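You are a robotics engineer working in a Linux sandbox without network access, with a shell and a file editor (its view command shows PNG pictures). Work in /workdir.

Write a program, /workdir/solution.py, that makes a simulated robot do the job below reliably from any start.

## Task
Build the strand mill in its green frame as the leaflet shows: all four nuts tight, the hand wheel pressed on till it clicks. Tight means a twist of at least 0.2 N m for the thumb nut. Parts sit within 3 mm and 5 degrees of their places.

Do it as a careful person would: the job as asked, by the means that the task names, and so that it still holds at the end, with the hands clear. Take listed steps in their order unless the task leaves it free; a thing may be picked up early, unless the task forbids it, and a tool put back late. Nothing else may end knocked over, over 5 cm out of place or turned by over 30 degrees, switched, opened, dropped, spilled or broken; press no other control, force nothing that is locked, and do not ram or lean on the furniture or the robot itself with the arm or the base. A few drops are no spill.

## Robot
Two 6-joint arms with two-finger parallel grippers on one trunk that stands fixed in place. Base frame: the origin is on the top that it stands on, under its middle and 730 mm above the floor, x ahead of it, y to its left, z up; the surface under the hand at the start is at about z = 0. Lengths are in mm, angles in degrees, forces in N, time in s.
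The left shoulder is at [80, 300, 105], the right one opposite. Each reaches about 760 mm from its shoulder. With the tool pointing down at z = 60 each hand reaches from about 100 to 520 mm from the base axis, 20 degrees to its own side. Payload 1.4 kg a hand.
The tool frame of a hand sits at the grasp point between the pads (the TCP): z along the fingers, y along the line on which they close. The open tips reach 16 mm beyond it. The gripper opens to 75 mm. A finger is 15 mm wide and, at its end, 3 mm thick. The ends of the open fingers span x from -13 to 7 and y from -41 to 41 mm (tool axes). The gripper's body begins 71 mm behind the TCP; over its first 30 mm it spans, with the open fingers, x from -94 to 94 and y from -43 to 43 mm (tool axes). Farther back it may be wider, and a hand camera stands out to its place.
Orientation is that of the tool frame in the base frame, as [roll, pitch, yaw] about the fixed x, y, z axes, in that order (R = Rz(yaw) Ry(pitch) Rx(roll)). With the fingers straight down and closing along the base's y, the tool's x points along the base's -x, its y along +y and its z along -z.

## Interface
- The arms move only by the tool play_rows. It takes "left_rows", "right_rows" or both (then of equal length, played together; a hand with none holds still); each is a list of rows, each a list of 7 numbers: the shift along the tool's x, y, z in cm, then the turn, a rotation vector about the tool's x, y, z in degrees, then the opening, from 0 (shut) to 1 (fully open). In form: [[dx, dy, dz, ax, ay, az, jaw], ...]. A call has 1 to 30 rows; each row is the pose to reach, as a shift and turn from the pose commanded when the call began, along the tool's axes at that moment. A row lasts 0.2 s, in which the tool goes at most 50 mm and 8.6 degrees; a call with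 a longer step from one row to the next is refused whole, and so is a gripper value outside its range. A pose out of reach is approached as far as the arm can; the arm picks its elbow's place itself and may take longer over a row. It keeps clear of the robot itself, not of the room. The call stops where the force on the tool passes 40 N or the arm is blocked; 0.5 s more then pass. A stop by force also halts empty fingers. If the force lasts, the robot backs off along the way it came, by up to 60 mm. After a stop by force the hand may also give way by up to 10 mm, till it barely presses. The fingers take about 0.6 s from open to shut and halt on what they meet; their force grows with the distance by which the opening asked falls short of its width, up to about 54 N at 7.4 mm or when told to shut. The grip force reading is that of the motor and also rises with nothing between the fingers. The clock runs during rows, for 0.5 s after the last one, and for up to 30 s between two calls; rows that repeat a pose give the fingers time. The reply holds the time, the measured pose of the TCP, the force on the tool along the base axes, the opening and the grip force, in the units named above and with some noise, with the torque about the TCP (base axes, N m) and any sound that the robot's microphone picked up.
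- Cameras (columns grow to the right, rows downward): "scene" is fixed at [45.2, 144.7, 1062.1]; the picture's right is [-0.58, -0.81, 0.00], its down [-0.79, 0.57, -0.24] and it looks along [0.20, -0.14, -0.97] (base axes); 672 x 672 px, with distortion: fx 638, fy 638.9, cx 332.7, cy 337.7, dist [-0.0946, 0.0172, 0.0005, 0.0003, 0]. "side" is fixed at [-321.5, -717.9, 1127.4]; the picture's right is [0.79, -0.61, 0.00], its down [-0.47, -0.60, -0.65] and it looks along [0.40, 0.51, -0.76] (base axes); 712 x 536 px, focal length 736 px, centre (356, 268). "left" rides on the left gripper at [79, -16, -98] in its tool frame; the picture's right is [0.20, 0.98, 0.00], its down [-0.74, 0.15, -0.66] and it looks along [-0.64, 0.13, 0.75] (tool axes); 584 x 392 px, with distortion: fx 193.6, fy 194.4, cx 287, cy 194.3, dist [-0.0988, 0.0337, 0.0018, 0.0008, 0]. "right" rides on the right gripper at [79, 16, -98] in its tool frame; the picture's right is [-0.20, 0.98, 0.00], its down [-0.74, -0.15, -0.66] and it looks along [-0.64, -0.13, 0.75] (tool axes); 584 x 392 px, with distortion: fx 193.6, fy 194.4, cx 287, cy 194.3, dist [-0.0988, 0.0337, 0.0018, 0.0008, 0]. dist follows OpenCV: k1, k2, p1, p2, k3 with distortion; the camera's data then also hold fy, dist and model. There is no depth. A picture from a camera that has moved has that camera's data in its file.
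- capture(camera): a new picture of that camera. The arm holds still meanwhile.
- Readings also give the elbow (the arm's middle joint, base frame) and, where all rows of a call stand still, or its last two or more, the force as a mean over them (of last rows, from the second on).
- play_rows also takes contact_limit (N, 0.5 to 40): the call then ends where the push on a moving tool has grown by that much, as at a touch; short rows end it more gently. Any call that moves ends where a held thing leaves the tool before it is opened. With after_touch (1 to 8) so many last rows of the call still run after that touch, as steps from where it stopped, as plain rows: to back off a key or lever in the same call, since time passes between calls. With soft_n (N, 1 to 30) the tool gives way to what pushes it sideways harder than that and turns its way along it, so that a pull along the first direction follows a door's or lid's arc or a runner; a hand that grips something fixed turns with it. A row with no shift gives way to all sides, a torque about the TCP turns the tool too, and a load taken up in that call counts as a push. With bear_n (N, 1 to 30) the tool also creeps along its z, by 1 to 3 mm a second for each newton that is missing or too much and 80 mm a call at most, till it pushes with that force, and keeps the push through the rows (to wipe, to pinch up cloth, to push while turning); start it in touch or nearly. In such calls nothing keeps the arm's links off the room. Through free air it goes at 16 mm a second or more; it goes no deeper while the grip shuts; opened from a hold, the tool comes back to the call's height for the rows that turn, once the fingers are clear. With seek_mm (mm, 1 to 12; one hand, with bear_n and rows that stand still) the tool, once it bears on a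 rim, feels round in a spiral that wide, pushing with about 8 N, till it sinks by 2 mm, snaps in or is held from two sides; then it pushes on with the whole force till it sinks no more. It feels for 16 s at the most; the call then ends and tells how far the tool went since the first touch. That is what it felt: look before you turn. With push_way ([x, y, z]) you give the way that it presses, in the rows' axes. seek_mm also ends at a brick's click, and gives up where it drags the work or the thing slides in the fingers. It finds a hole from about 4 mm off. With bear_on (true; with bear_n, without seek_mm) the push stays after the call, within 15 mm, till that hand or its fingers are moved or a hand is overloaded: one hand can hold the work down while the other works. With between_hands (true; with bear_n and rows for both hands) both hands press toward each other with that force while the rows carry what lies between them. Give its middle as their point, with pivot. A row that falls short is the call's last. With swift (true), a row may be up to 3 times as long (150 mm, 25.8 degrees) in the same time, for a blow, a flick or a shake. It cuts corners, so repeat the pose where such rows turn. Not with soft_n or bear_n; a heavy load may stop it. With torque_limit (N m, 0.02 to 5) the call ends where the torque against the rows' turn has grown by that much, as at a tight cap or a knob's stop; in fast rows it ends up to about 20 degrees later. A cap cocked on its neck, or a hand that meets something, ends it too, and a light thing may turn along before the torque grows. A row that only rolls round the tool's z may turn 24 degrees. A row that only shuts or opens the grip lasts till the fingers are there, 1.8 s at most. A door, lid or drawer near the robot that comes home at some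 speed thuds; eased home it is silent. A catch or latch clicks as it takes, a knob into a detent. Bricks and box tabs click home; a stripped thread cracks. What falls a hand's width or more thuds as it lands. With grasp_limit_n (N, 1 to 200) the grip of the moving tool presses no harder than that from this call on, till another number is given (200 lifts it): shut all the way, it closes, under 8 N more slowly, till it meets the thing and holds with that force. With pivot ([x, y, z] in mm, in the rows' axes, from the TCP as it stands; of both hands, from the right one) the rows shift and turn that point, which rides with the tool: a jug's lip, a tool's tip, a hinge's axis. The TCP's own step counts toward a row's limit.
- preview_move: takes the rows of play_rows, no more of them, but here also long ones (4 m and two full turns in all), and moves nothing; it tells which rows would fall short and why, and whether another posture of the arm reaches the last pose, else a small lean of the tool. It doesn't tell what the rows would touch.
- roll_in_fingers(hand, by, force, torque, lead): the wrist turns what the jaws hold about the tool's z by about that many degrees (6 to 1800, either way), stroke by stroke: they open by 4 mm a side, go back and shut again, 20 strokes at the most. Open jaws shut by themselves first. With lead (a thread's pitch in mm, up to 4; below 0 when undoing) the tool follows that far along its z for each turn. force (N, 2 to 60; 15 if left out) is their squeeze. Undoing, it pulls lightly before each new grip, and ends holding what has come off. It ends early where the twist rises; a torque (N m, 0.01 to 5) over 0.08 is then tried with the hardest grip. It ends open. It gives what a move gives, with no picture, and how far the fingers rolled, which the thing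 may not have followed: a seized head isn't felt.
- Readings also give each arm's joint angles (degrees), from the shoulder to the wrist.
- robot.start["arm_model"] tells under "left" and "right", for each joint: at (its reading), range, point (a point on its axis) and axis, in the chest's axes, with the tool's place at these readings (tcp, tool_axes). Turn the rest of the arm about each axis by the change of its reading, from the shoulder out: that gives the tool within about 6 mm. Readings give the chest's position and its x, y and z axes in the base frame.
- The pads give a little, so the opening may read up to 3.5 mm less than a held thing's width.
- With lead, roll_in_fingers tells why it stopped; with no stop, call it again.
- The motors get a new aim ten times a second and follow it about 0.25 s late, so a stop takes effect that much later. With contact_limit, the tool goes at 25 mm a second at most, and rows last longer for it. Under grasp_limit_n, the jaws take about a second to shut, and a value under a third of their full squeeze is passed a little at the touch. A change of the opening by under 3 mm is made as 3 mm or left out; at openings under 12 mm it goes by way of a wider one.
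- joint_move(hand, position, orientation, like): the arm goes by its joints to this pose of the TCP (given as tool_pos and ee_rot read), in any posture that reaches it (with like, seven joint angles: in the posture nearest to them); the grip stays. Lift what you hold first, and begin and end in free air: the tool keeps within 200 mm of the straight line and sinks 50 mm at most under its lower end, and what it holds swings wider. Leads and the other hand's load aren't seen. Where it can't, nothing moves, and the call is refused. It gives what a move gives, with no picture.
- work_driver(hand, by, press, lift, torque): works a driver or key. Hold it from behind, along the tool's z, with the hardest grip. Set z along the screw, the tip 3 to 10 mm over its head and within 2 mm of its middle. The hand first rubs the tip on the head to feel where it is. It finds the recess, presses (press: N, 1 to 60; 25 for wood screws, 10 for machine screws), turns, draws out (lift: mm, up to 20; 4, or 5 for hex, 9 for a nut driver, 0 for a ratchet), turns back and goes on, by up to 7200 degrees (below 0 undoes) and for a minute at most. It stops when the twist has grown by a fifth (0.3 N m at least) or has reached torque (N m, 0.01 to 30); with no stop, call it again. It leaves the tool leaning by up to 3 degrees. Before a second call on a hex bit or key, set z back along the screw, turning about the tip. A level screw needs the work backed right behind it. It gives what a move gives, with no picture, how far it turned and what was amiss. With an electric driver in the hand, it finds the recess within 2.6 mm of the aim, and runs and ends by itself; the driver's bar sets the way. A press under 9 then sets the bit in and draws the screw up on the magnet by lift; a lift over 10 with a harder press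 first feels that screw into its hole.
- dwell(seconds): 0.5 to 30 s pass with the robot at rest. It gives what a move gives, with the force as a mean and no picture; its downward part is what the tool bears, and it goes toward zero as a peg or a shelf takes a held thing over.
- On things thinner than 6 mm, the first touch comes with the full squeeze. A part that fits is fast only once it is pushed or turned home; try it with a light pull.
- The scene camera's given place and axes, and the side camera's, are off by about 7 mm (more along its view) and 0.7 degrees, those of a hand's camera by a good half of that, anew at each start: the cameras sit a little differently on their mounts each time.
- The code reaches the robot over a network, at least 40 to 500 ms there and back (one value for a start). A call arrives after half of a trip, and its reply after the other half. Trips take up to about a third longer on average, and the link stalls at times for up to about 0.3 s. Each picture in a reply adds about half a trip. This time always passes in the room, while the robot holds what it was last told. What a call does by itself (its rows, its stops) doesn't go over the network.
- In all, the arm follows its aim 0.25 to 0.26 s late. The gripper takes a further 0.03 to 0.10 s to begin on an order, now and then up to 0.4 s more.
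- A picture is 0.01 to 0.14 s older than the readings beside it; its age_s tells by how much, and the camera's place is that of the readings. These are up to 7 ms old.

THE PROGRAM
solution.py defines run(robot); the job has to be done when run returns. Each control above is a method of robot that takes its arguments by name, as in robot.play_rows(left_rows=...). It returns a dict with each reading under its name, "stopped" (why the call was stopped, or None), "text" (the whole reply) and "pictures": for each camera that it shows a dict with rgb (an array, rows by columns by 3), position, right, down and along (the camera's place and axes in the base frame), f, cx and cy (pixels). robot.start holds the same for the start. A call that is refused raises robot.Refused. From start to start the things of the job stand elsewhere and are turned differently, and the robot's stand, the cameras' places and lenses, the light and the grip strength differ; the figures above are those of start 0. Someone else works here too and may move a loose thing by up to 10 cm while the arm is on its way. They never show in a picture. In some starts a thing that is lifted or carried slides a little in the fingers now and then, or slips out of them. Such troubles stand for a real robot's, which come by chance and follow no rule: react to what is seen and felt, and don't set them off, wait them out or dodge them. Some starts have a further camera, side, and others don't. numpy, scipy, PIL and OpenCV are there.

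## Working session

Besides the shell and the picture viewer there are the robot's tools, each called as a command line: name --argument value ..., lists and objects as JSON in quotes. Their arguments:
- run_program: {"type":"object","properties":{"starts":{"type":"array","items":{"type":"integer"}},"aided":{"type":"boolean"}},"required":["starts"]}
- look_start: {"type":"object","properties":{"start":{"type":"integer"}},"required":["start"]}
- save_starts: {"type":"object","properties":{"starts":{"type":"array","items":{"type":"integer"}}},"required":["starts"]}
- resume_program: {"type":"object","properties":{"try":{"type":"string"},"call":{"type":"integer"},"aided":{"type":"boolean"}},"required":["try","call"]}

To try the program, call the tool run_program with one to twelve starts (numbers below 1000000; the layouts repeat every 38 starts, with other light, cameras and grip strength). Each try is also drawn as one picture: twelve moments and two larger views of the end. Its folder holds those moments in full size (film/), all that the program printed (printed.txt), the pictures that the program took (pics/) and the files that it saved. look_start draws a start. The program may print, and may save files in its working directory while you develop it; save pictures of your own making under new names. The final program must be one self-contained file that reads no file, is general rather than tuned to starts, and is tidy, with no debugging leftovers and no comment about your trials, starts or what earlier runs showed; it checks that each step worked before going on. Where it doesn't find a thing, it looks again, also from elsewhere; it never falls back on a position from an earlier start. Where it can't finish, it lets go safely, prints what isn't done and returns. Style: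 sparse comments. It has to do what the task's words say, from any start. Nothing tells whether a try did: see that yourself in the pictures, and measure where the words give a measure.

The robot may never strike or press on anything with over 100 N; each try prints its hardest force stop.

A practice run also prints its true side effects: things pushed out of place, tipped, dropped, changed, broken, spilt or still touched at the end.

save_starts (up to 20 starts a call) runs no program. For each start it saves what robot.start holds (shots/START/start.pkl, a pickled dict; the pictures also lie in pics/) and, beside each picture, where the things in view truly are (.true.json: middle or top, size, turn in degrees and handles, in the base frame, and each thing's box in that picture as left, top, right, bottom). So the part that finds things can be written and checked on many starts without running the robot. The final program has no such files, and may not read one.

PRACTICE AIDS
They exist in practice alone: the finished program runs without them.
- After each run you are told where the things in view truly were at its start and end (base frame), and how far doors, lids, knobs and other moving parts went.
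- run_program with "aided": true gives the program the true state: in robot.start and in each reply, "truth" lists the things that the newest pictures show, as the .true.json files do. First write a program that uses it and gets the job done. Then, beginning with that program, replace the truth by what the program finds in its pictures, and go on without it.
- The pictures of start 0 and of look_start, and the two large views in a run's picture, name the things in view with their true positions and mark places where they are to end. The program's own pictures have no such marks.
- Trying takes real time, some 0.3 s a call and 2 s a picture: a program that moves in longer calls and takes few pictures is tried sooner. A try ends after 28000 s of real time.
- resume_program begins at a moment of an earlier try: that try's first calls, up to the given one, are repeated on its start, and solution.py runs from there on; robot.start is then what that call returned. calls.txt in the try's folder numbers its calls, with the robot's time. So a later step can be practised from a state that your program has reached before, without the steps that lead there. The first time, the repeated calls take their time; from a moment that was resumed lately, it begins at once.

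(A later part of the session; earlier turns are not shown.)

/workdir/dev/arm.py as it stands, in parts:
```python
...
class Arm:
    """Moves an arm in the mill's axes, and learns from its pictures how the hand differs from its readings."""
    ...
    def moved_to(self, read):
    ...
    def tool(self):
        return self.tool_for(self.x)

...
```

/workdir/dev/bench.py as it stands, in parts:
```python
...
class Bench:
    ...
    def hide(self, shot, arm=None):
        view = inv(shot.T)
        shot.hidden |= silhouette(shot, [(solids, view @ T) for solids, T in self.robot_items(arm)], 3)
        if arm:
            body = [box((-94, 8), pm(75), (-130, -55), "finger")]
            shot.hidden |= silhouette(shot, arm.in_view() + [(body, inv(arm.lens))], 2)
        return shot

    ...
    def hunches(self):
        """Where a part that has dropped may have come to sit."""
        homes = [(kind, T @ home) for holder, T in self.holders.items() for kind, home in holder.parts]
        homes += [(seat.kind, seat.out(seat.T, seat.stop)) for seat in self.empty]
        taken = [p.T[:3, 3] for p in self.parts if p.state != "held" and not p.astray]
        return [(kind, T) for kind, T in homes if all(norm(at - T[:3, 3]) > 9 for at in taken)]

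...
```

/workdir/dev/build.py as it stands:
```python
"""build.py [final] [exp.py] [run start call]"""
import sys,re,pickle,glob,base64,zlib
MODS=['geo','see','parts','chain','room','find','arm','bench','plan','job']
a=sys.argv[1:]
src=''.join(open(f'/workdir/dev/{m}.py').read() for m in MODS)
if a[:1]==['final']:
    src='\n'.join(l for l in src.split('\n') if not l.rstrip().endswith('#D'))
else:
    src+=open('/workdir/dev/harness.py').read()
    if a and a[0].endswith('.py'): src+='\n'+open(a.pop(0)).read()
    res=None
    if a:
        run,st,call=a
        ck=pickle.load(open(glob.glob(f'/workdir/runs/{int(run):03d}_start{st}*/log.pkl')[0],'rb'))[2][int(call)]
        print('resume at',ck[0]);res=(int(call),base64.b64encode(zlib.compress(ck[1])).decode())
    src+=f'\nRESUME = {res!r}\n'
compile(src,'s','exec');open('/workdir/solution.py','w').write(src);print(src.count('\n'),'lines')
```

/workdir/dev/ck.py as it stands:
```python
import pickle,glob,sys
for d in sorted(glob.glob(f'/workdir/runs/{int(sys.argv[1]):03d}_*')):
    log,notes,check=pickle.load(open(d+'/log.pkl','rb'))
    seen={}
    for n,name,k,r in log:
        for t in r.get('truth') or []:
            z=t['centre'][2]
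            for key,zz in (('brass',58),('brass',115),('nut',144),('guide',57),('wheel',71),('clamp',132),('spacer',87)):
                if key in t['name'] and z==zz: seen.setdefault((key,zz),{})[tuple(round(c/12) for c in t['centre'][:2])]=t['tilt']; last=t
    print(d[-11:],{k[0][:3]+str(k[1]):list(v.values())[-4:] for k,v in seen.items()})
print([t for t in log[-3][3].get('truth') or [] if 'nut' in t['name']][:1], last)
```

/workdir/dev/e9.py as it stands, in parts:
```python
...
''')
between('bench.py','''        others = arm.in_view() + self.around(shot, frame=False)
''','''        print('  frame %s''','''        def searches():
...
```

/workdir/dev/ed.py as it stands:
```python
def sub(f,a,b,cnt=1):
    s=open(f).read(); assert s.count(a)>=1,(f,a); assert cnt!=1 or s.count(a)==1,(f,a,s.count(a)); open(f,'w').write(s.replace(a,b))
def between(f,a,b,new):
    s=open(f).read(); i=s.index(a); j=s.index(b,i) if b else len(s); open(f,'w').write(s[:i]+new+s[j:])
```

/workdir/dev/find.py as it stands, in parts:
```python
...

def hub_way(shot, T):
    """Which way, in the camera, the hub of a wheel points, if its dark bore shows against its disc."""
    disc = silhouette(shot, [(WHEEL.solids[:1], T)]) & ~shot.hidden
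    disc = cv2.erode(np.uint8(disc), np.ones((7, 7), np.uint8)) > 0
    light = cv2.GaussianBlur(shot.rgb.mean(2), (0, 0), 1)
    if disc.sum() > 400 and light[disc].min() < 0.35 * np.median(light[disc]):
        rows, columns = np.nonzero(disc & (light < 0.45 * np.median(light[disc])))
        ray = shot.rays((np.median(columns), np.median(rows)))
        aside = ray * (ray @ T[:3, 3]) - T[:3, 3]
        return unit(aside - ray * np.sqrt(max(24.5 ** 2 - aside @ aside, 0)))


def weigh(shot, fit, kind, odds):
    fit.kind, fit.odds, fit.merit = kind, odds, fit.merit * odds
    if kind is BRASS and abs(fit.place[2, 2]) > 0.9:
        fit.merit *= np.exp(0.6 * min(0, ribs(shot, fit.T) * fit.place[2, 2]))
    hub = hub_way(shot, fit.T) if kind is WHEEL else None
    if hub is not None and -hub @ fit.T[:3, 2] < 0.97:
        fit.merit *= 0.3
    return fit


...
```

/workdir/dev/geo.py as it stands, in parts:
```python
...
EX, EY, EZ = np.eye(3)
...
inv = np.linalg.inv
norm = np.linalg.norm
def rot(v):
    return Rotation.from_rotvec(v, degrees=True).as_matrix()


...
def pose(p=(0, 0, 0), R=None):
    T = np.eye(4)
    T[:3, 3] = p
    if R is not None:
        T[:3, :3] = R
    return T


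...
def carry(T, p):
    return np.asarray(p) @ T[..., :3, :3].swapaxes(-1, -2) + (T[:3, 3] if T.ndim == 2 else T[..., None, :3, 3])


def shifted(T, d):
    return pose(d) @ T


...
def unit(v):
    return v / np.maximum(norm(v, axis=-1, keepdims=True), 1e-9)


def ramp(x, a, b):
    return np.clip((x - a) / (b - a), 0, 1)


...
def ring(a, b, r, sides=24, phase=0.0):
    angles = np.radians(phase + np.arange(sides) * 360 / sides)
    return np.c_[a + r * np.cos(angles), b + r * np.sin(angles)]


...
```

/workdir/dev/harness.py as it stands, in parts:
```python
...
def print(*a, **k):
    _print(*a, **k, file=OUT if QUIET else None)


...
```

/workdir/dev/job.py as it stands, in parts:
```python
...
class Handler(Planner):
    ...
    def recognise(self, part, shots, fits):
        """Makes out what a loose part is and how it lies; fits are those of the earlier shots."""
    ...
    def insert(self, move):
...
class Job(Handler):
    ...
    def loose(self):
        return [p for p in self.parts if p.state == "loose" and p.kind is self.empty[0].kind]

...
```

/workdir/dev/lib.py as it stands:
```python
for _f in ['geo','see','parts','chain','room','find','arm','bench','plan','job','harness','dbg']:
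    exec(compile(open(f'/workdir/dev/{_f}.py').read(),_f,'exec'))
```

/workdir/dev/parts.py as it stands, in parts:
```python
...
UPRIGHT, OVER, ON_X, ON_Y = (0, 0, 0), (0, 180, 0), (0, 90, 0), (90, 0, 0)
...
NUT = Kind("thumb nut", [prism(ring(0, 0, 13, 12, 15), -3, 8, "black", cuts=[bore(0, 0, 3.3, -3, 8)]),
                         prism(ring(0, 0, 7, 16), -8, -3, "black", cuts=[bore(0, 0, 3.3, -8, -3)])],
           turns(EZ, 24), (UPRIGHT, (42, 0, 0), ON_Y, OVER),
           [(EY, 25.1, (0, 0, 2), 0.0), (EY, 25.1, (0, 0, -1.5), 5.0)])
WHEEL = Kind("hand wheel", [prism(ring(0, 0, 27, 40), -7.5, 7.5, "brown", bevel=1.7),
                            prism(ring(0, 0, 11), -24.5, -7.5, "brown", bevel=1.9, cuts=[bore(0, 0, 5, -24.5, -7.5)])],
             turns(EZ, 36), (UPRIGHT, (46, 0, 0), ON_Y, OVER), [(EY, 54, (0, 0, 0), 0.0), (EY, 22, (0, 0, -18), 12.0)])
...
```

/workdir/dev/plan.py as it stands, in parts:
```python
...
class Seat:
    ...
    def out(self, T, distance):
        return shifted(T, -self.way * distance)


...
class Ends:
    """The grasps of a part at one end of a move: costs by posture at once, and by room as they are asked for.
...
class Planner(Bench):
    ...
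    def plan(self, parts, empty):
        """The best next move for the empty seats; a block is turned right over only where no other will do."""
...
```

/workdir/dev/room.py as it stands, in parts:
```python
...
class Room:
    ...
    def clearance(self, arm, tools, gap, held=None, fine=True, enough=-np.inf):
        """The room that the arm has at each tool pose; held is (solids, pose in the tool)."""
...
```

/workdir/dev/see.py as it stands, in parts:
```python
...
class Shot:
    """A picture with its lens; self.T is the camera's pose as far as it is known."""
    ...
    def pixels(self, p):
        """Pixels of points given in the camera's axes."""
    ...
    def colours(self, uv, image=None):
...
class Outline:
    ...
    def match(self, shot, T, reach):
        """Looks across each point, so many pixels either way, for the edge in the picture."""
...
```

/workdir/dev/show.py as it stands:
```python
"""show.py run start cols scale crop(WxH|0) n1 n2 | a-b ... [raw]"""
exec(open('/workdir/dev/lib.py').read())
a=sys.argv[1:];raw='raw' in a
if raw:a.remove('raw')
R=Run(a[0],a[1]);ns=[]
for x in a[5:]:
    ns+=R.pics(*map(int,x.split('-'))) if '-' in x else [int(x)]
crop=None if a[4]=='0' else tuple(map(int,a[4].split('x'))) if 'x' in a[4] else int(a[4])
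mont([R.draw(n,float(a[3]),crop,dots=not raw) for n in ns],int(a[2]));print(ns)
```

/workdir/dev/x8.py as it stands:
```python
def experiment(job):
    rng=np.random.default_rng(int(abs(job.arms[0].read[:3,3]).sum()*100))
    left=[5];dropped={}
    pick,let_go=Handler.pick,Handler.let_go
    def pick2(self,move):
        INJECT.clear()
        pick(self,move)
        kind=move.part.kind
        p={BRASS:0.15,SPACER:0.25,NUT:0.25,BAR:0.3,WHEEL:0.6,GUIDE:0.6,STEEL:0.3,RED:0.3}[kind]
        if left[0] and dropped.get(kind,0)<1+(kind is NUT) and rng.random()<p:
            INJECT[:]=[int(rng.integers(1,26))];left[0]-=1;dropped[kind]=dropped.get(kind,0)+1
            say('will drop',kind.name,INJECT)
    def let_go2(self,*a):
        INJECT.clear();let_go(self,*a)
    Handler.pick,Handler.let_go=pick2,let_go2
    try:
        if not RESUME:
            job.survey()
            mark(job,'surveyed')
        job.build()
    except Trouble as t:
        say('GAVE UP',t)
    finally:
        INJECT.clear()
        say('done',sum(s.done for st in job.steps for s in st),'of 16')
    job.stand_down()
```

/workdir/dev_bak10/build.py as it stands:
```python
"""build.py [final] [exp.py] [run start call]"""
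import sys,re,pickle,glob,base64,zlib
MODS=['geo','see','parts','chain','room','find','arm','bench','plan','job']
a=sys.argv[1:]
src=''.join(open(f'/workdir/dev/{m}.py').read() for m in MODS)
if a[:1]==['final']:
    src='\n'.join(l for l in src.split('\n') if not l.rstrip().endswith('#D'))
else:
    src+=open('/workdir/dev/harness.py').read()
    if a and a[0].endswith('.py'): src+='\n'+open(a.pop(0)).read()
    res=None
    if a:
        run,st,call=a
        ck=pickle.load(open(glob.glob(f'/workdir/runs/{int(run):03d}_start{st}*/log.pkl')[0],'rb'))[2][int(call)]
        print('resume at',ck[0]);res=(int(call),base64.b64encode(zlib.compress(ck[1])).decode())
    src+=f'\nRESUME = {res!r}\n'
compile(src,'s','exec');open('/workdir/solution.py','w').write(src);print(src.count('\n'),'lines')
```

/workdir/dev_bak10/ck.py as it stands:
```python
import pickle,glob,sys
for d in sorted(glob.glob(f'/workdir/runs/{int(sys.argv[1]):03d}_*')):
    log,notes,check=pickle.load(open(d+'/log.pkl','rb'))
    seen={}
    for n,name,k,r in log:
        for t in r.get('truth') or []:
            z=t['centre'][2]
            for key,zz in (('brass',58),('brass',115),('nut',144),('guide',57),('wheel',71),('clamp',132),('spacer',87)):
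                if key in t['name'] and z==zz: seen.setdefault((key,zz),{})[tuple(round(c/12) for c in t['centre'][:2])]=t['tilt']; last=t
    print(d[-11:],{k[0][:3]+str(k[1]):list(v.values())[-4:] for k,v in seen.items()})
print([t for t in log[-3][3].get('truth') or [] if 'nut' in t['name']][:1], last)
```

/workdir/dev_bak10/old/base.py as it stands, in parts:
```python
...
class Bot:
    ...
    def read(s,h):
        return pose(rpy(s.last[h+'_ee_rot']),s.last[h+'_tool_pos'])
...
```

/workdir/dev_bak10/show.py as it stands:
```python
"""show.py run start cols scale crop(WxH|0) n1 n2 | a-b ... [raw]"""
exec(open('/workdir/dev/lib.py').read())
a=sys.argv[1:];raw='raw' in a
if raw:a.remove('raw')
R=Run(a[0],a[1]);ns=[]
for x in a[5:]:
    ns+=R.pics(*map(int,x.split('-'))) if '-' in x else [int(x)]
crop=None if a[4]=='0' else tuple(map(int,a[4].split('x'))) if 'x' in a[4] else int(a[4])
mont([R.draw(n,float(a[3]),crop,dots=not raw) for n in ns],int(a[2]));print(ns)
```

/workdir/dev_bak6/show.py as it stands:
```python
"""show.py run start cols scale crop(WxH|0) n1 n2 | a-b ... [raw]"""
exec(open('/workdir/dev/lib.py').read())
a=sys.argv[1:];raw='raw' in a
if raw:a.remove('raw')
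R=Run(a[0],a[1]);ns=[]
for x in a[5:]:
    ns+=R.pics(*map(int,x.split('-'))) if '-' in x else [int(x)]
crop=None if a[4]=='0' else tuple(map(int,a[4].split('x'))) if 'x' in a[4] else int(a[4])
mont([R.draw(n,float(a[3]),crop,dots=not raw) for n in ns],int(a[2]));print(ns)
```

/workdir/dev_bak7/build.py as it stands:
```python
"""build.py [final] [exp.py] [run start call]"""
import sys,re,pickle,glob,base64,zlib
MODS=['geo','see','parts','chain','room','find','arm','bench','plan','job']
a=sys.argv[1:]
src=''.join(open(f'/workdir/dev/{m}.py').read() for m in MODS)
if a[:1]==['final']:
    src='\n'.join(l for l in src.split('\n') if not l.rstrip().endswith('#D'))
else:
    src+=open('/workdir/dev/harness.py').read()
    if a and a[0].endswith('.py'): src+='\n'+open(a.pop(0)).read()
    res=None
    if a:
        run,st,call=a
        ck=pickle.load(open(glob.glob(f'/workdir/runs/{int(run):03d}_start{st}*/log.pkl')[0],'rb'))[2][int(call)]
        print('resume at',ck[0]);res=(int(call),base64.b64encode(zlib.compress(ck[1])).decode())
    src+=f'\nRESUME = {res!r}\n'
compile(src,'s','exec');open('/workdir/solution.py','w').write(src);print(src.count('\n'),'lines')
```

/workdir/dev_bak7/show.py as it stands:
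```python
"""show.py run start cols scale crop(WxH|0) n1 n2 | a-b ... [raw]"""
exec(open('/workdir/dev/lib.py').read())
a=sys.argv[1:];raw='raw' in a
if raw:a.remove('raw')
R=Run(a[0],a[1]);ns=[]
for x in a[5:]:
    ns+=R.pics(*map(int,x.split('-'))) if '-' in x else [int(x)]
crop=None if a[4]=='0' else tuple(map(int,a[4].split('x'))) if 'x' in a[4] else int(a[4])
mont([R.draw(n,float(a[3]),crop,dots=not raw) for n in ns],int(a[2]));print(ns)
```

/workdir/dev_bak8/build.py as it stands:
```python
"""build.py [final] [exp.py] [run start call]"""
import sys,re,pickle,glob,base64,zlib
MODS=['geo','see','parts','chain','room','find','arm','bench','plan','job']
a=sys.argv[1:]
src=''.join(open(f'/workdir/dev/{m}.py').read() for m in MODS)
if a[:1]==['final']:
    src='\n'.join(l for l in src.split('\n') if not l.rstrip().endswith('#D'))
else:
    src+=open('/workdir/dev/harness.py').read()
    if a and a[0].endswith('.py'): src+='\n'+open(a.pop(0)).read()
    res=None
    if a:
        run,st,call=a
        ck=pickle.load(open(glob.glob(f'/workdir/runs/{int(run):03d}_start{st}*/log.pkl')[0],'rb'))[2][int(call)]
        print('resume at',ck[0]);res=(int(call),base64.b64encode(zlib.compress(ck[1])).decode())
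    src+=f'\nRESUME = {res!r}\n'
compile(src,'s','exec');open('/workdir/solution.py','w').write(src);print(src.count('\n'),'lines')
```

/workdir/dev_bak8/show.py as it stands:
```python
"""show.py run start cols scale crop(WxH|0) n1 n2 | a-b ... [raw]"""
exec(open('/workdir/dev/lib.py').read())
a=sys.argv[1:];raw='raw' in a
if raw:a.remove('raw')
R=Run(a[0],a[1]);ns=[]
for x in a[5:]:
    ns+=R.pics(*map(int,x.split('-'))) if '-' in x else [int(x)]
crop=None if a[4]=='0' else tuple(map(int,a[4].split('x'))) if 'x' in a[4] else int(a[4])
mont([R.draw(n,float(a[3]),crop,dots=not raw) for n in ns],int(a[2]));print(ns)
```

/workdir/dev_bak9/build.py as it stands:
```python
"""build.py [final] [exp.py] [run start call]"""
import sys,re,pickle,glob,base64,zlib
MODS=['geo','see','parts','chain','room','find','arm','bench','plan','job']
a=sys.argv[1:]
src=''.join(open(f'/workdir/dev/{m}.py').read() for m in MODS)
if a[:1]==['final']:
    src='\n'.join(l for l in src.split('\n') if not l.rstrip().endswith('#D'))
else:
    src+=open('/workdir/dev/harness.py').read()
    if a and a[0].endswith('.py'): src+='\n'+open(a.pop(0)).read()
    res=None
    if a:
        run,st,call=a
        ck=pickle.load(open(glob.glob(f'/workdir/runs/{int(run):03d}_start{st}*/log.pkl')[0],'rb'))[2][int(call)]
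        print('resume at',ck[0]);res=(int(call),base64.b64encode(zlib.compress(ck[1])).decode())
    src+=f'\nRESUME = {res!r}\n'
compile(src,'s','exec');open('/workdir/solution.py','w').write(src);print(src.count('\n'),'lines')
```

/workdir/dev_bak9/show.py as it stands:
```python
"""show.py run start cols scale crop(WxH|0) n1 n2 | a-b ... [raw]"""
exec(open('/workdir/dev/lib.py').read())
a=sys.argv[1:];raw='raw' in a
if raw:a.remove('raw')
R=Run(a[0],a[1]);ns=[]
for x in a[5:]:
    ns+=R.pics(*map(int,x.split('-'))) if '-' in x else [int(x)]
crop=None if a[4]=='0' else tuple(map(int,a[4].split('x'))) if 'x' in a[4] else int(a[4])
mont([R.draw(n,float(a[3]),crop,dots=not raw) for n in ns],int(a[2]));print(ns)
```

View /workdir/m1.png

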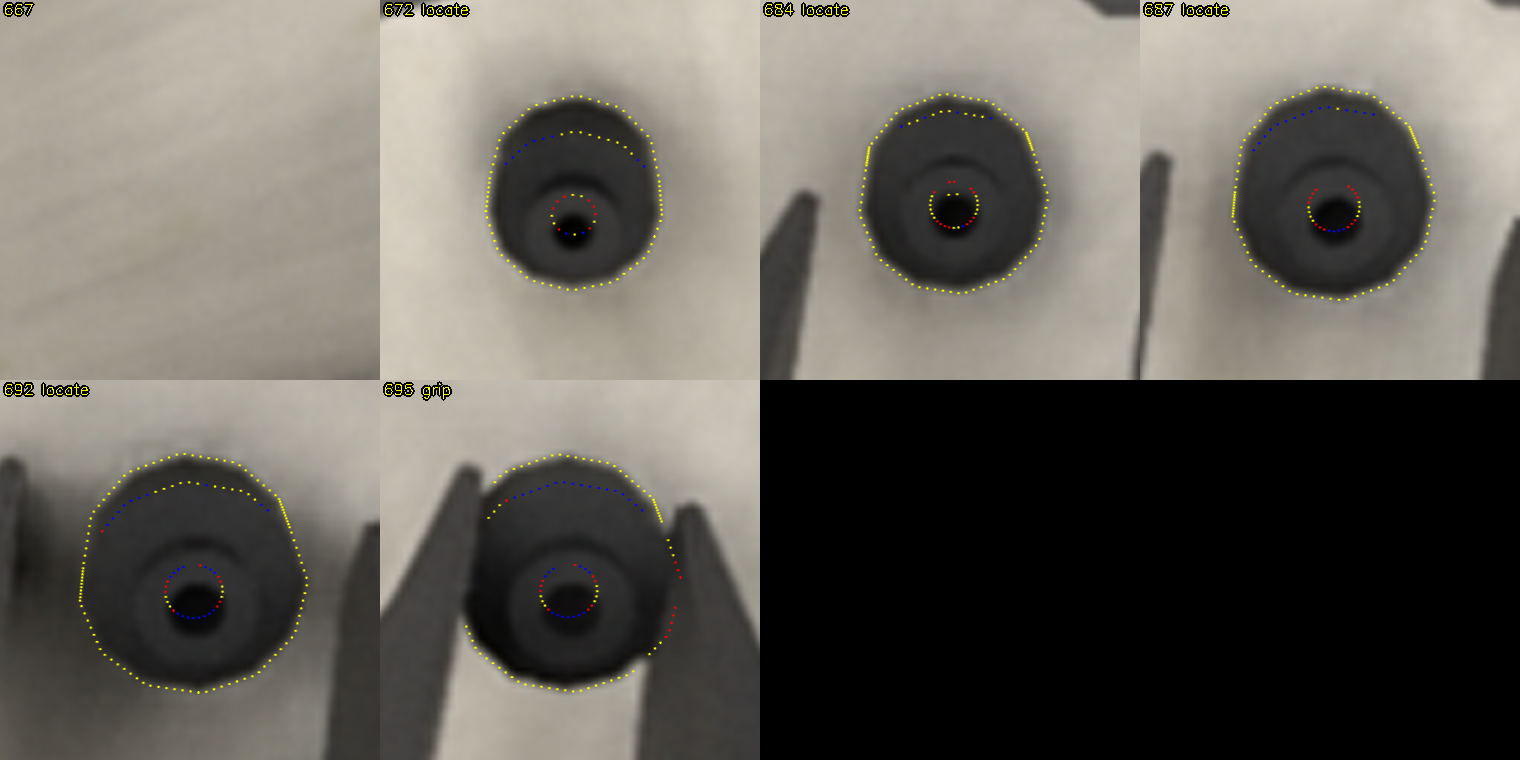

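```bash
cd /workdir/dev; cat lib.py dbg.py | head -70; cat > /tmp/e.py <<'EOF'
import sys; sys.path.insert(0,'/workdir/dev')
from ed import *
sub('find.py','''def hub_way(shot, T):''','''def bore_miss(shot, T):
    """How far from its middle the near face of a nut, given in the camera, is darkest."""
    spots = np.mgrid[-4.5:4.6:0.5, -4.5:4.6:0.5, 0:1].reshape(3, -1).T
    disc = np.c_[np.vstack([ring(0, 0, 2.8, 12), ring(0, 0, 1.4, 6)]), np.full(18, 8 * np.sign(inv(T)[2, 3]))]
    light = shot.colours(shot.pixels(carry(T, spots[:, None] + disc))).mean((1, 2))
    return norm(spots[light.argmin()]) if light.min() < 0.75 * np.median(light) else 0.0


def hub_way(shot, T):''')
EOF
python3 /tmp/e.py
```

```text
for _f in ['geo','see','parts','chain','room','find','arm','bench','plan','job','harness','dbg']:
    exec(compile(open(f'/workdir/dev/{_f}.py').read(),_f,'exec'))
import pickle,glob,json,sys,time
from mont import mont,label
np.set_printoptions(precision=2,suppress=True,linewidth=200)
class Run:
    def __init__(s,run,st=''):
        s.dir=sorted(glob.glob(f'/workdir/runs/{int(run):03d}_start{st}' if st!='' else f'/workdir/runs/{int(run):03d}_*')+glob.glob(f'/workdir/runs/{int(run):03d}_start{st}_*'))[0]
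        log,s.notes,s.check=pickle.load(open(s.dir+'/log.pkl','rb'))
        s.log={n:(name,k,r) for n,name,k,r in log}
    def pic(s,n,cam=None):
        ps=s.log[n][2]['pictures'];p=ps[cam] if cam else list(ps.values())[0]
        return dict(p,rgb=cv2.imdecode(p['rgb'],cv2.IMREAD_UNCHANGED))
    def pics(s,a=1,b=1e9): return [n for n,(name,k,r) in s.log.items() if r['pictures'] and a<=n<=b]
    def job(s,n): return thaw(s.check[n][1])
    def draw(s,n,sc=1,crop=None,tags=None,centre=None,dots=True):
        im=cv2.resize(s.pic(n)['rgb'][...,::-1],None,fx=sc,fy=sc,interpolation=cv2.INTER_CUBIC);allp=[];names=[]
        last={}
        for m,tag,uv,tr,ms,T in s.notes:
            if m==n and (tags is None or any(t in tag for t in tags)): last[tag]=uv,tr,ms
        for tag,(uv,tr,ms) in last.items():
            if 'frame' not in tag or len(last)==1: allp.append(uv)
            names.append(tag)
            for p,t,m in zip((uv+.5)*sc-.5,tr,ms):
                col=(255,0,0) if t<.03 else (0,0,255) if abs(m)>1 else (0,255,255)
                if dots:cv2.circle(im,tuple(int(x) for x in p*16),9,col,-1,cv2.LINE_AA,4)
        if crop:
            w,h=(crop,crop) if np.isscalar(crop) else crop
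            if centre is not None:c=np.array(centre)*sc
            elif allp:p=np.vstack(allp);c=(p.min(0)+p.max(0))/2*sc
            else:c=np.array(im.shape[1::-1])/2
            x=int(np.clip(c[0]-w//2,0,max(0,im.shape[1]-w)));y=int(np.clip(c[1]-h//2,0,max(0,im.shape[0]-h)))
            im=im[y:y+h,x:x+w]
        return label(im,f'{n} '+','.join(names))
def readT(r,h):
    return pose(r[h+'_tool_pos'],Rotation.from_euler('xyz',r[h+'_ee_rot'],degrees=True).as_matrix())
def draw(shot,raw,items,sc=2,crop=None,tag=''):
    im=cv2.resize(raw[...,::-1],None,fx=sc,fy=sc,interpolation=cv2.INTER_CUBIC)
    allp=[]
    for o,T in items:
        uv=shot.pixels(carry(T,o.points));allp.append(uv)
        tr=getattr(o,'trust',np.ones(len(uv)));ms=o.miss(shot,T) if hasattr(o,'found') else 0*tr
        for p,t,m in zip((uv+.5)*sc-.5,tr,ms):
            col=(255,0,0) if t<.03 else (0,0,255) if abs(m)>1 else (0,255,255)
            cv2.circle(im,tuple(int(x) for x in p*16),10,col,-1,cv2.LINE_AA,4)
    if crop:
        p=np.vstack(allp);c=((p.min(0)+p.max(0))/2*sc).astype(int) if len(p) else shot.size*sc//2
        x=int(np.clip(c[0]-crop//2,0,max(0,im.shape[1]-crop)));y=int(np.clip(c[1]-crop//2,0,max(0,im.shape[0]-crop)))
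        im=im[y:y+crop,x:x+crop]
    return label(im,tag)
```

```bash
cd /workdir/dev; cat > u10.py <<'EOF'
exec(open('/workdir/dev/lib.py').read())
import re
rows=[]
for d in sorted(glob.glob('/workdir/runs/04[5-8]_*')+glob.glob('/workdir/runs/05[14]_*')):
    run,st=re.match(r'.*/(\d+)_start(\d+)',d).groups()
    txt=open(d+'/out.txt').read()
    rec={int(n) for n in re.findall(r"recognise (\d+) \[\('thumb",txt)}
    ns={int(n) for n in re.findall(r'locate thumb nut .* True (\d+)',txt)}&rec
    R=Run(run,st)
    for m,tag,uv,tr,ms,T in R.notes:
        if tag=='locate' and m in ns:
            shot=Shot(R.pic(m));eye=unit(inv(T)[:3,3])
            a,b=bore_miss(shot,T),bore_miss(shot,T@pose(EZ*5,rot(OVER)))
            rows.append((int(run),int(st),m,np.degrees(np.arccos(eye[2])),a,b))
rows=np.array(rows);print(len(rows))
up=rows[rows[:,3]<60]
print(np.histogram(up[:,4],np.arange(0,5.1,.5))[0],np.histogram(up[:,5],np.arange(0,5.1,.5))[0],np.percentile(up[:,3],(0,10,50,90)))
print(rows[(rows[:,4]>1.1)|(rows[:,5]<1.5)|(rows[:,3]>60)])
EOF
python3 u10.py
```

```text
204
[164   7   0   0   0   0   2   3   0   0] [ 3  3  5  6  3 38 65  4 27 18] [10.81 29.19 30.67 40.67]
[[  45.    152.    744.     11.18    0.      0.71]
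 [  45.    153.    850.     11.95    0.      1.12]
 [  45.    155.    780.     69.58    0.      4.92]
 [  45.    162.    737.     10.98    0.      1.12]
 [  46.    163.    537.     60.01    0.71    0.  ]
 [  47.    178.    611.     69.45    0.      5.15]
 [  47.    183.    425.    127.45    0.      0.  ]
 [  47.    183.    824.     82.75    0.      0.  ]
 [  48.    215.    686.     11.77    0.      1.  ]
 [  51.    304.    960.     10.81    0.      1.12]
 [  54.    380.    564.     77.7     0.      0.  ]
 [  54.    380.    570.     66.48    0.      6.36]
 [  54.    380.    910.     10.94    0.      1.12]
 [  54.    380.    936.    110.05    0.      4.53]
 [  54.    402.    520.    129.63    0.      4.74]
 [  54.    402.    672.     29.01    3.04    0.  ]
 [  54.    402.    727.     54.26    3.54    0.5 ]
 [  54.    402.    760.     56.44    3.54    0.  ]
 [  54.    402.    797.     52.59    3.35    0.  ]
 [  54.    402.    833.     54.11    3.81    0.5 ]
 [  54.    402.    881.    139.69    0.      4.61]
 [  54.    402.    886.    130.92    0.      4.03]
 [  54.    402.    916.    130.33    0.      4.61]
 [  54.    402.   1059.    129.75    0.      3.91]
 [  54.    402.   1064.    131.77    0.5     4.92]
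 [  54.    402.   1069.    130.98    0.      5.15]
 [  54.    402.   1074.    130.27    0.      5.15]
 [  54.    402.   1079.    130.83    0.5     4.61]
 [  54.    402.   1084.    130.64    0.5     4.92]
 [  54.    402.   1089.    131.02    0.      5.15]
 [  54.    402.   1094.    131.71    0.71    4.3 ]
 [  54.    402.   1099.    130.69    0.      4.92]
 [  54.    402.   1104.    130.33    0.5     4.92]
 [  54.    402.   1109.    130.69    0.      5.15]
 [  54.    402.   1114.    130.71    0.      5.15]
 [  54.    403.    559.     65.63    0.      6.02]
 [  54.    403.   1429.     69.8     1.      4.92]
 [  54.    403.   1582.     93.28    0.      0.  ]
 [  54.    403.   1622.     92.86    0.      0.  ]]
```

```bash
cd /workdir/dev; cat > /tmp/e.py <<'EOF'
import sys; sys.path.insert(0,'/workdir/dev')
from ed import *
sub('find.py','''    hub = hub_way(shot, fit.T) if kind is WHEEL else None
''','''    if kind is NUT and norm(fit.T[:3, 3]) < 1.4 * shot.focal[0]:
        fit.merit *= 1 - 0.6 * ramp(bore_miss(shot, fit.T), 1.1, 2.3)
    hub = hub_way(shot, fit.T) if kind is WHEEL else None
''')
sub('bench.py','''        taken = [p.T[:3, 3] for p in self.parts if p.state != "held" and not p.astray]
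''','''        homes += [(NUT, seat.T @ pose(R=rot(OVER))) for seat in self.empty if seat.kind is NUT]
        taken = [p.T[:3, 3] for p in self.parts if p.state != "held" and not p.astray]
''')
EOF
python3 /tmp/e.py; cat t2_.py; python3 ck.py 54 2>&1 | cut -c1-400 | head -20; grep -n ">>" /workdir/runs/054_start403/out.txt | cut -c1-150 | head -70
```

```text
exec(open('/workdir/dev/rp.py').read())
replay(*map(int,sys.argv[1:5]))
54_start380 {'bra58': [0, 0], 'spa87': [0, 0], 'bra115': [180, 180], 'nut144': [0, 0, 0, 0], 'cla132': [0, 0], 'whe71': [90, 90, 90], 'gui57': [0]}
54_start383 {'bra58': [0, 0], 'spa87': [0, 0], 'bra115': [180, 180, 180], 'nut144': [0, 0, 0, 0], 'cla132': [0, 0], 'whe71': [90, 90, 90, 90], 'gui57': [2]}
54_start401 {'bra58': [0, 0], 'spa87': [0, 0], 'bra115': [180, 180], 'nut144': [0, 0, 0, 0], 'cla132': [0, 0], 'whe71': [91, 90], 'gui57': [0]}
54_start402 {'bra58': [0, 0], 'spa87': [0, 0], 'bra115': [180, 180], 'nut144': [0, 0, 0], 'cla132': [0, 0]}
54_start403 {'bra58': [0, 0], 'spa87': [0, 0], 'bra115': [180, 180], 'nut144': [0, 0, 0, 0], 'cla132': [0, 0], 'whe71': [89, 90, 89, 90], 'gui57': [0]}
54_start404 {'bra58': [0, 0], 'bra115': [180, 180], 'spa87': [0, 0], 'nut144': [0, 0, 0, 0], 'cla132': [180, 0], 'whe71': [91, 91, 90], 'gui57': [0]}
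[{'name': 'thumb nut', 'centre': [361.0, 55.0, 144.0], 'size': [26.0, 26.0, 16.0], 'yaw': -57.0, 'tilt': 0, 'foot_top_z': [136.0, 152.0]}] {'name': 'wooden hand wheel', 'centre': [336.0, -69.0, 71.0], 'size': [54.0, 54.0, 32.0], 'yaw': 0.0, 'tilt': 90, 'foot_top_z': [34.0, 107.0]}
78:>> doubt lower left brass block 0.22 n8 [-0.08  0.53 -1.12] 64
139:>> set down steel roller [-111.32  198.81] -5 176
155:>> will drop steel roller [8]
156:>> !sound 193 thud
157:>> injected slip 194 gap 0.0 [243.5, 237.0, 155.8]
158:>> TROUBLE 194 the left arm injected: the held thing left the tool
159:>> forget steel roller [-87.96 134.97 138.89] 194
169:>> part steel roller [-93.91 137.46  15.  ] 141 1.0 0.33 0.44 197
190:>> TROUBLE 205 the steel roller does not lie as it did
201:>> TROUBLE 213 the steel roller does not lie as it did
217:>> set down steel roller [-86.32 199.05] -5 254
296:>> set down spacer block [ 87.96 275.7 ] -5 363
309:>> will drop spacer block [15]
310:>> !sound 382 thud, thud
311:>> injected slip 383 gap 0.0 [329.9, 52.1, 184.9]
312:>> TROUBLE 383 the left arm injected: the held thing left the tool
313:>> forget spacer block [  2.23 -44.68 159.24] 383
322:>> part thumb nut [121.86 -39.02  12.56] 60 0.0 0.66 0.72 386
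392:>> TROUBLE 441 no spacer block is to be seen
400:>> part spacer block [129.79  -9.48  15.5 ] 165 1.0 0.73 0.70 443
403:>> part thumb nut [-103.16 -171.88    8.  ] 0 1.0 1.00 0.74 443
405:>> part thumb nut [-137.7   -14.09    8.  ] 1 1.0 0.98 0.72 443
450:>> TROUBLE 519 there is no way to take a spacer block
461:>> TROUBLE 554 the fingers did not get hold of the spacer block
467:>> part spacer block [145.2   33.52  15.5 ] -9 1.0 0.74 0.74 559
475:>> TROUBLE 660 there is no way to take a spacer block
487:>> slid spacer block 694 [-1.25  0.29 -0.36 -1.39  3.76  1.18]
489:>> set down spacer block [-208.72  -77.12] -5 703
639:>> !stopped 848 stopped in row 5 (left hand): the held thing left the tool; the commanded pose is now the measured o
640:>> TROUBLE 848 the left arm stopped in row 5 (left hand): the held thing left the tool; the commanded pos
641:>> forget clamp bar [  30.99 -155.27   46.11] 848
649:>> part clamp bar [  36.97 -154.62   19.11] 39 0.3 0.62 0.39 852
711:>> will drop clamp bar [13]
712:>> injected slip 934 gap 0.0 [458.9, 192.9, 108.9]
713:>> TROUBLE 934 the left arm injected: the held thing left the tool
714:>> forget clamp bar [120.86  84.23  90.5 ] 934
721:>> part clamp bar [111.82  34.37   9.  ] 123 0.0 0.40 0.41 937
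740:>> TROUBLE 942 there is no way to take a clamp bar
744:>> forget clamp bar [151.06  46.71   4.  ] 948
748:>> part clamp bar [128.79  32.3    9.  ] 123 0.0 0.26 0.48 948
820:>> part clamp bar [-300.76  127.4     4.  ] 91 1.0 0.31 0.35 963
837:>> part clamp bar [-314.57  190.39    9.  ] 79 0.0 0.26 0.47 982
943:>> part clamp bar [147.25  48.47   4.  ] 92 1.0 0.30 0.46 1008
961:>> part clamp bar [ 59.63 -26.68   4.  ] 90 1.0 0.32 0.35 1014
977:>> TROUBLE 1026 the clamp bar does not lie as it did
990:>> TROUBLE 1047 the fingers did not get hold of the clamp bar
996:>> TROUBLE 1058 there is no way to take a clamp bar
1003:>> TROUBLE 1065 there is no way to take a clamp bar
1009:>> TROUBLE 1073 there is no way to take a clamp bar
1031:>> TROUBLE 1098 the clamp bar does not lie as it did
1046:>> set down clamp bar [-37.57 171.95] -7 1131
1060:>> !stopped 1156 stopped in row 8 (left hand): the held thing left the tool; the commanded pose is now the measured o
1061:>> TROUBLE 1156 the left arm stopped in row 8 (left hand): the held thing left the tool; the commanded pos
1062:>> forget clamp bar [ 35.58 195.18  36.4 ] 1156
1069:>> part clamp bar [ 12.65 182.79   4.  ] 170 1.0 0.35 0.55 1159
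1220:>> will drop thumb nut [10]
1221:>> injected slip 1422 gap 0.0 [342.4, 53.4, 190.4]
1222:>> TROUBLE 1422 the left arm injected: the held thing left the tool
1223:>> forget thumb nut [ 25.39 -45.04 171.5 ] 1422
1227:>> part thumb nut [ 68.87 -66.21  12.56] -151 0.0 0.80 0.64 1425
1298:>> TROUBLE 1576 there is no way to take a thumb nut
1304:>> TROUBLE 1616 there is no way to take a thumb nut
1313:>> pushed thumb nut left [ -0. -42.   0.] [-1.72 -0.19 -0.48  0.39 -0.43  0.29] [-4.   0.9 -1.2] 1662
1315:>> no view e(f"no free way for the {arm.name} arm")
1318:>> no view e(f"no free way for the {arm.name} arm")
1322:>> forget thumb nut [  66.64 -102.25    8.  ] 1666
1324:>> part thumb nut [  66.64 -102.25    8.  ] 2 1.0 0.93 0.82 1666
1392:>> !stopped 1792 stopped in row 10 (right hand): the held thing left the tool; the commanded pose is now the measured
1393:>> TROUBLE 1792 the right arm stopped in row 10 (right hand): the held thing left the tool; the commanded 
1394:>> forget hand wheel [ -24.74 -184.15  108.64] 1793
```

```bash
cd /workdir/dev; cat > u11.py <<'EOF'
exec(open('/workdir/dev/lib.py').read())
Arm.allows=lambda *a:True
def NOTE(*a):pass
R=Run(54,402)
for ck,ns in ((672,(667,672)),(727,(725,727))):
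    job=R.job(ck);job.robot=type('X',(),{'n':0});job.empty=[s for s in job.steps[6] if not s.part]
    part=[p for p in job.loose() if p.seen_by][0];print(part.T[:3,3]);part.sure=False;part.astray=True
    shots=[];fits=[]
    for n in ns:
        cam=list(R.log[n][2]['pictures'])[0];arm=job.arms[cam=='right'];shot=Shot(R.pic(n));arm.gap=75
        arm.moved_to(shot.T@inv(arm.listed_lens));shot.T=arm.tool@arm.lens;job.hide(shot,arm);shots.append(shot)
        print(job.recognise(part,shots,fits),part.T[:3,2:].T)
    print(job.plan([part],job.empty).cost)
EOF
python3 u11.py
```

```text
[-20.92  -8.57  19.73]
  recognise 0 [('thumb*', '0.73/0', '-1.0')]
False [[  0.     0.    -1.  ]
 [-22.4  -10.78  18.22]]
  recognise 0 [('thumb*', '0.52/5 0.74/0', '-1.0'), ('thumb*', '0.73/0 0.55/5', '-1.0'), ('thumb*', '0.51/4 0.71/0', '-1.0')]
True [[ -0.     0.01  -1.  ]
 [-21.39  -9.77  19.35]]
inf
[-20.92  -8.57  19.73]
  recognise 0 [('thumb*', '0.48/14', '-1.0'), ('thumb*', '0.38/13', '1.0'), ('thumb*', '0.45/11', '-1.0')]
False [[ -0.     0.01  -1.  ]
 [-23.   -10.12  21.65]]
  recognise 0 [('thumb*', '0.00/0 0.52/16', '-1.0'), ('thumb*', '0.48/14 0.00/0', '-1.0'), ('thumb*', '0.38/13 0.00/0', '1.0')]
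True [[ -0.     0.01  -1.  ]
 [-23.   -10.12  21.65]]
inf
```

```bash
cd /workdir/dev; sed -i 's/\[p for p in job.loose() if p.seen_by\]\[0\]/min(job.loose(),key=lambda p:norm(p.T[:3,3]-((-248,60,8) if ck==672 else (-26,-45,141))))/' u11.py; python3 u11.py; python3 show.py 54 402 3 3 500 520 1059 1064 raw
```

```text
[-248.65   60.65    8.  ]
  recognise 0 [('thumb', '1.00/63', '-1.0'), ('thumb', '0.96/34', '1.0'), ('thumb', '0.43/24', '0.0')]
False [[   0.     -0.     -1.  ]
 [-250.52   58.9     8.  ]]
  recognise 0 [('thumb', '1.05/67 1.00/63', '-1.0'), ('thumb', '1.00/63 1.05/67', '-1.0'), ('thumb', '1.05/48 1.00/44', '-1.0')]
True [[   0.     -0.     -1.  ]
 [-249.27   58.36    8.  ]]
83.69908493209513
[-26.23 -44.24 140.76]
  recognise 0 [('thumb*', '0.89/64', '-1.0'), ('thumb*', '0.78/22', '1.0'), ('thumb*', '0.79/14', '1.0')]
False [[  0.     0.    -1.  ]
 [-26.69 -45.47 144.54]]
  recognise 0 [('thumb*', '0.90/56 0.90/64', '-1.0'), ('thumb*', '0.89/64 0.89/55', '-1.0'), ('thumb*', '0.90/35 0.92/40', '-1.0')]
True [[  0.    -0.    -1.  ]
 [-26.07 -45.08 144.86]]
55.03137884196001
[520, 1059, 1064]
```

View /workdir/m1.png

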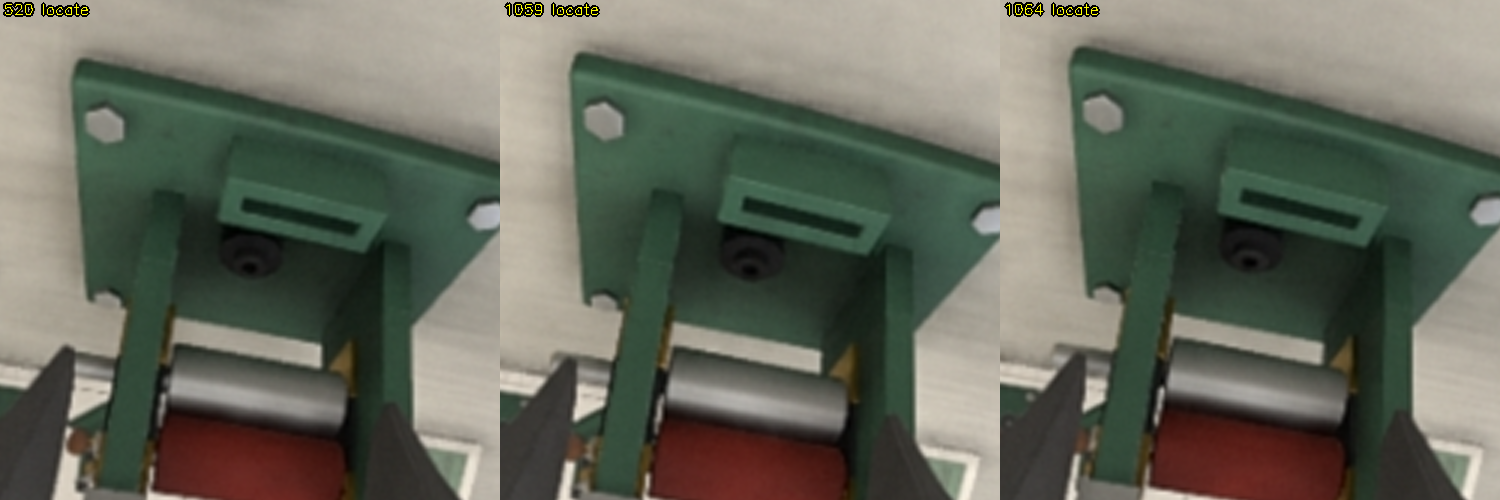

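```bash
cd /workdir/dev; cat > u12.py <<'EOF'
exec(open('/workdir/dev/lib.py').read())
Arm.allows=lambda *a:True
R=Run(54,402);job=R.job(672);job.squeeze=6
for a in job.arms: a.q=a.parked.copy()
part=min(job.loose(),key=lambda p:norm(p.T[:3,3]-(-22,-10,20)))
for at in ((-22,-10,19.2),(-30,0,19.2),(-12,0,19.2),(-30,-20,19.2),(25,0,19.2)):
  for over in (1,0):
    part.T=pose(at,rot(np.array(OVER)*over))
    for arm in job.arms[:1]:
        room=job.room(arm,[part]);e=Ends(arm,room,NUT,part.T);ks,gs=np.nonzero(np.isfinite(e.costs))
        tools=e.tools[ks,gs];gap=25.1+4.5
        c0=room.clearance(arm,shifted(tools,EZ*1.5),gap,fine=False);best=np.argsort(-c0)[:3]
        for b in best[:2]:
            T=tools[b];up=[room.clearance(arm,shifted(T,EZ*z),gap)[0] for z in (1.5,15,32)];back=[room.clearance(arm,T@pose(-EZ*z),gap)[0] for z in (15,32)]
            print(at,over,gs[b]//48,'z',T[:3,2],'y',T[:3,1],'up',np.array(up),'back',np.array(back),'cost %.0f'%e.costs[ks[b],gs[b]])
EOF
python3 u12.py
```

```text
(-22, -10, 19.2) 1 0 z [ 0.68  0.18 -0.71] y [ 0.26 -0.97  0.  ] up [-3.   -9.03 -3.45] back [-8.73 -1.71] cost 11
(-22, -10, 19.2) 1 1 z [ 0.68  0.18 -0.71] y [ 0.26 -0.97  0.  ] up [-3.88 -5.88 -3.45] back [-8.8  1.7] cost 11
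(-22, -10, 19.2) 0 1 z [ 0.68  0.18 -0.71] y [ 0.26 -0.97  0.  ] up [-3.   -8.88 -3.45] back [-9.23 -1.21] cost 11
(-22, -10, 19.2) 0 1 z [ 0.35  0.61 -0.71] y [ 0.87 -0.5   0.  ] up [-5.84 -7.82 -7.1 ] back [-5.65 -5.75] cost 13
(-30, 0, 19.2) 1 0 z [ 0.79  0.   -0.61] y [0. 1. 0.] up [-3.94 -4.36  4.05] back [-5.86 -4.24] cost 4
(-30, 0, 19.2) 1 1 z [ 0.79  0.   -0.61] y [0. 1. 0.] up [-4.36 -3.77  6.58] back [-2.75 -0.74] cost 4
(-30, 0, 19.2) 0 1 z [ 0.79  0.   -0.61] y [0. 1. 0.] up [-3.66 -4.36  4.55] back [-5.75 -3.74] cost 4
(-30, 0, 19.2) 0 0 z [ 0.79  0.   -0.61] y [0. 1. 0.] up [-4.36 -3.47  6.63] back [-2.52 -0.24] cost 4
(-12, 0, 19.2) 1 1 z [ 0.68  0.18 -0.71] y [ 0.26 -0.97  0.  ] up [-6.51 -5.44 -4.1 ] back [-9.28  1.53] cost 12
(-12, 0, 19.2) 1 1 z [ 0.61  0.35 -0.71] y [ 0.5  -0.87  0.  ] up [-6.8  -5.71 -7.22] back [-8.91 -4.43] cost 11
(-12, 0, 19.2) 0 0 z [ 0.68  0.18 -0.71] y [ 0.26 -0.97  0.  ] up [-6.3  -4.94 -4.41] back [-9.28  2.03] cost 12
(-12, 0, 19.2) 0 0 z [ 0.61  0.35 -0.71] y [ 0.5  -0.87  0.  ] up [-6.3  -5.71 -7.44] back [-8.91 -4.43] cost 11
(-30, -20, 19.2) 1 1 z [ 0.77 -0.21 -0.61] y [0.26 0.97 0.  ] up [-1.08 -1.12 -1.22] back [-0.99 -0.74] cost 4
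(-30, -20, 19.2) 1 1 z [ 0.69 -0.4  -0.61] y [0.5  0.87 0.  ] up [-2.77 -1.5  -1.5 ] back [-3.86 -0.74] cost 4
(-30, -20, 19.2) 0 0 z [ 0.77 -0.21 -0.61] y [0.26 0.97 0.  ] up [-1.08 -1.13 -1.22] back [-0.99 -0.24] cost 4
(-30, -20, 19.2) 0 0 z [ 0.69 -0.4  -0.61] y [0.5  0.87 0.  ] up [-2.27 -1.5  -1.5 ] back [-3.86 -0.24] cost 4
(25, 0, 19.2) 1 0 z [-0.33 -0.19 -0.92] y [-0.5   0.87 -0.  ] up [-6.52 -6.52 -7.83] back [-5.68 -5.19] cost 10
(25, 0, 19.2) 1 1 z [-0.33 -0.19 -0.92] y [-0.5   0.87 -0.  ] up [-6.52 -6.52 -7.83] back [-5.68 -5.19] cost 11
(25, 0, 19.2) 0 1 z [-0.33 -0.19 -0.92] y [-0.5   0.87  0.  ] up [-6.52 -6.52 -7.83] back [-5.68 -5.19] cost 10
(25, 0, 19.2) 0 0 z [-0.25 -0.07 -0.97] y [-0.26  0.97  0.  ] up [-5.86 -5.86 -6.26] back [-5.44 -3.28] cost 9
```

```bash
cd /workdir/dev; sed -i 's/rng.integers(1,26)/rng.integers(1,16)/' x8.py; python3 build.py x8.py; cp -r /workdir/dev /workdir/dev_bak11
```

```text
2626 lines
```

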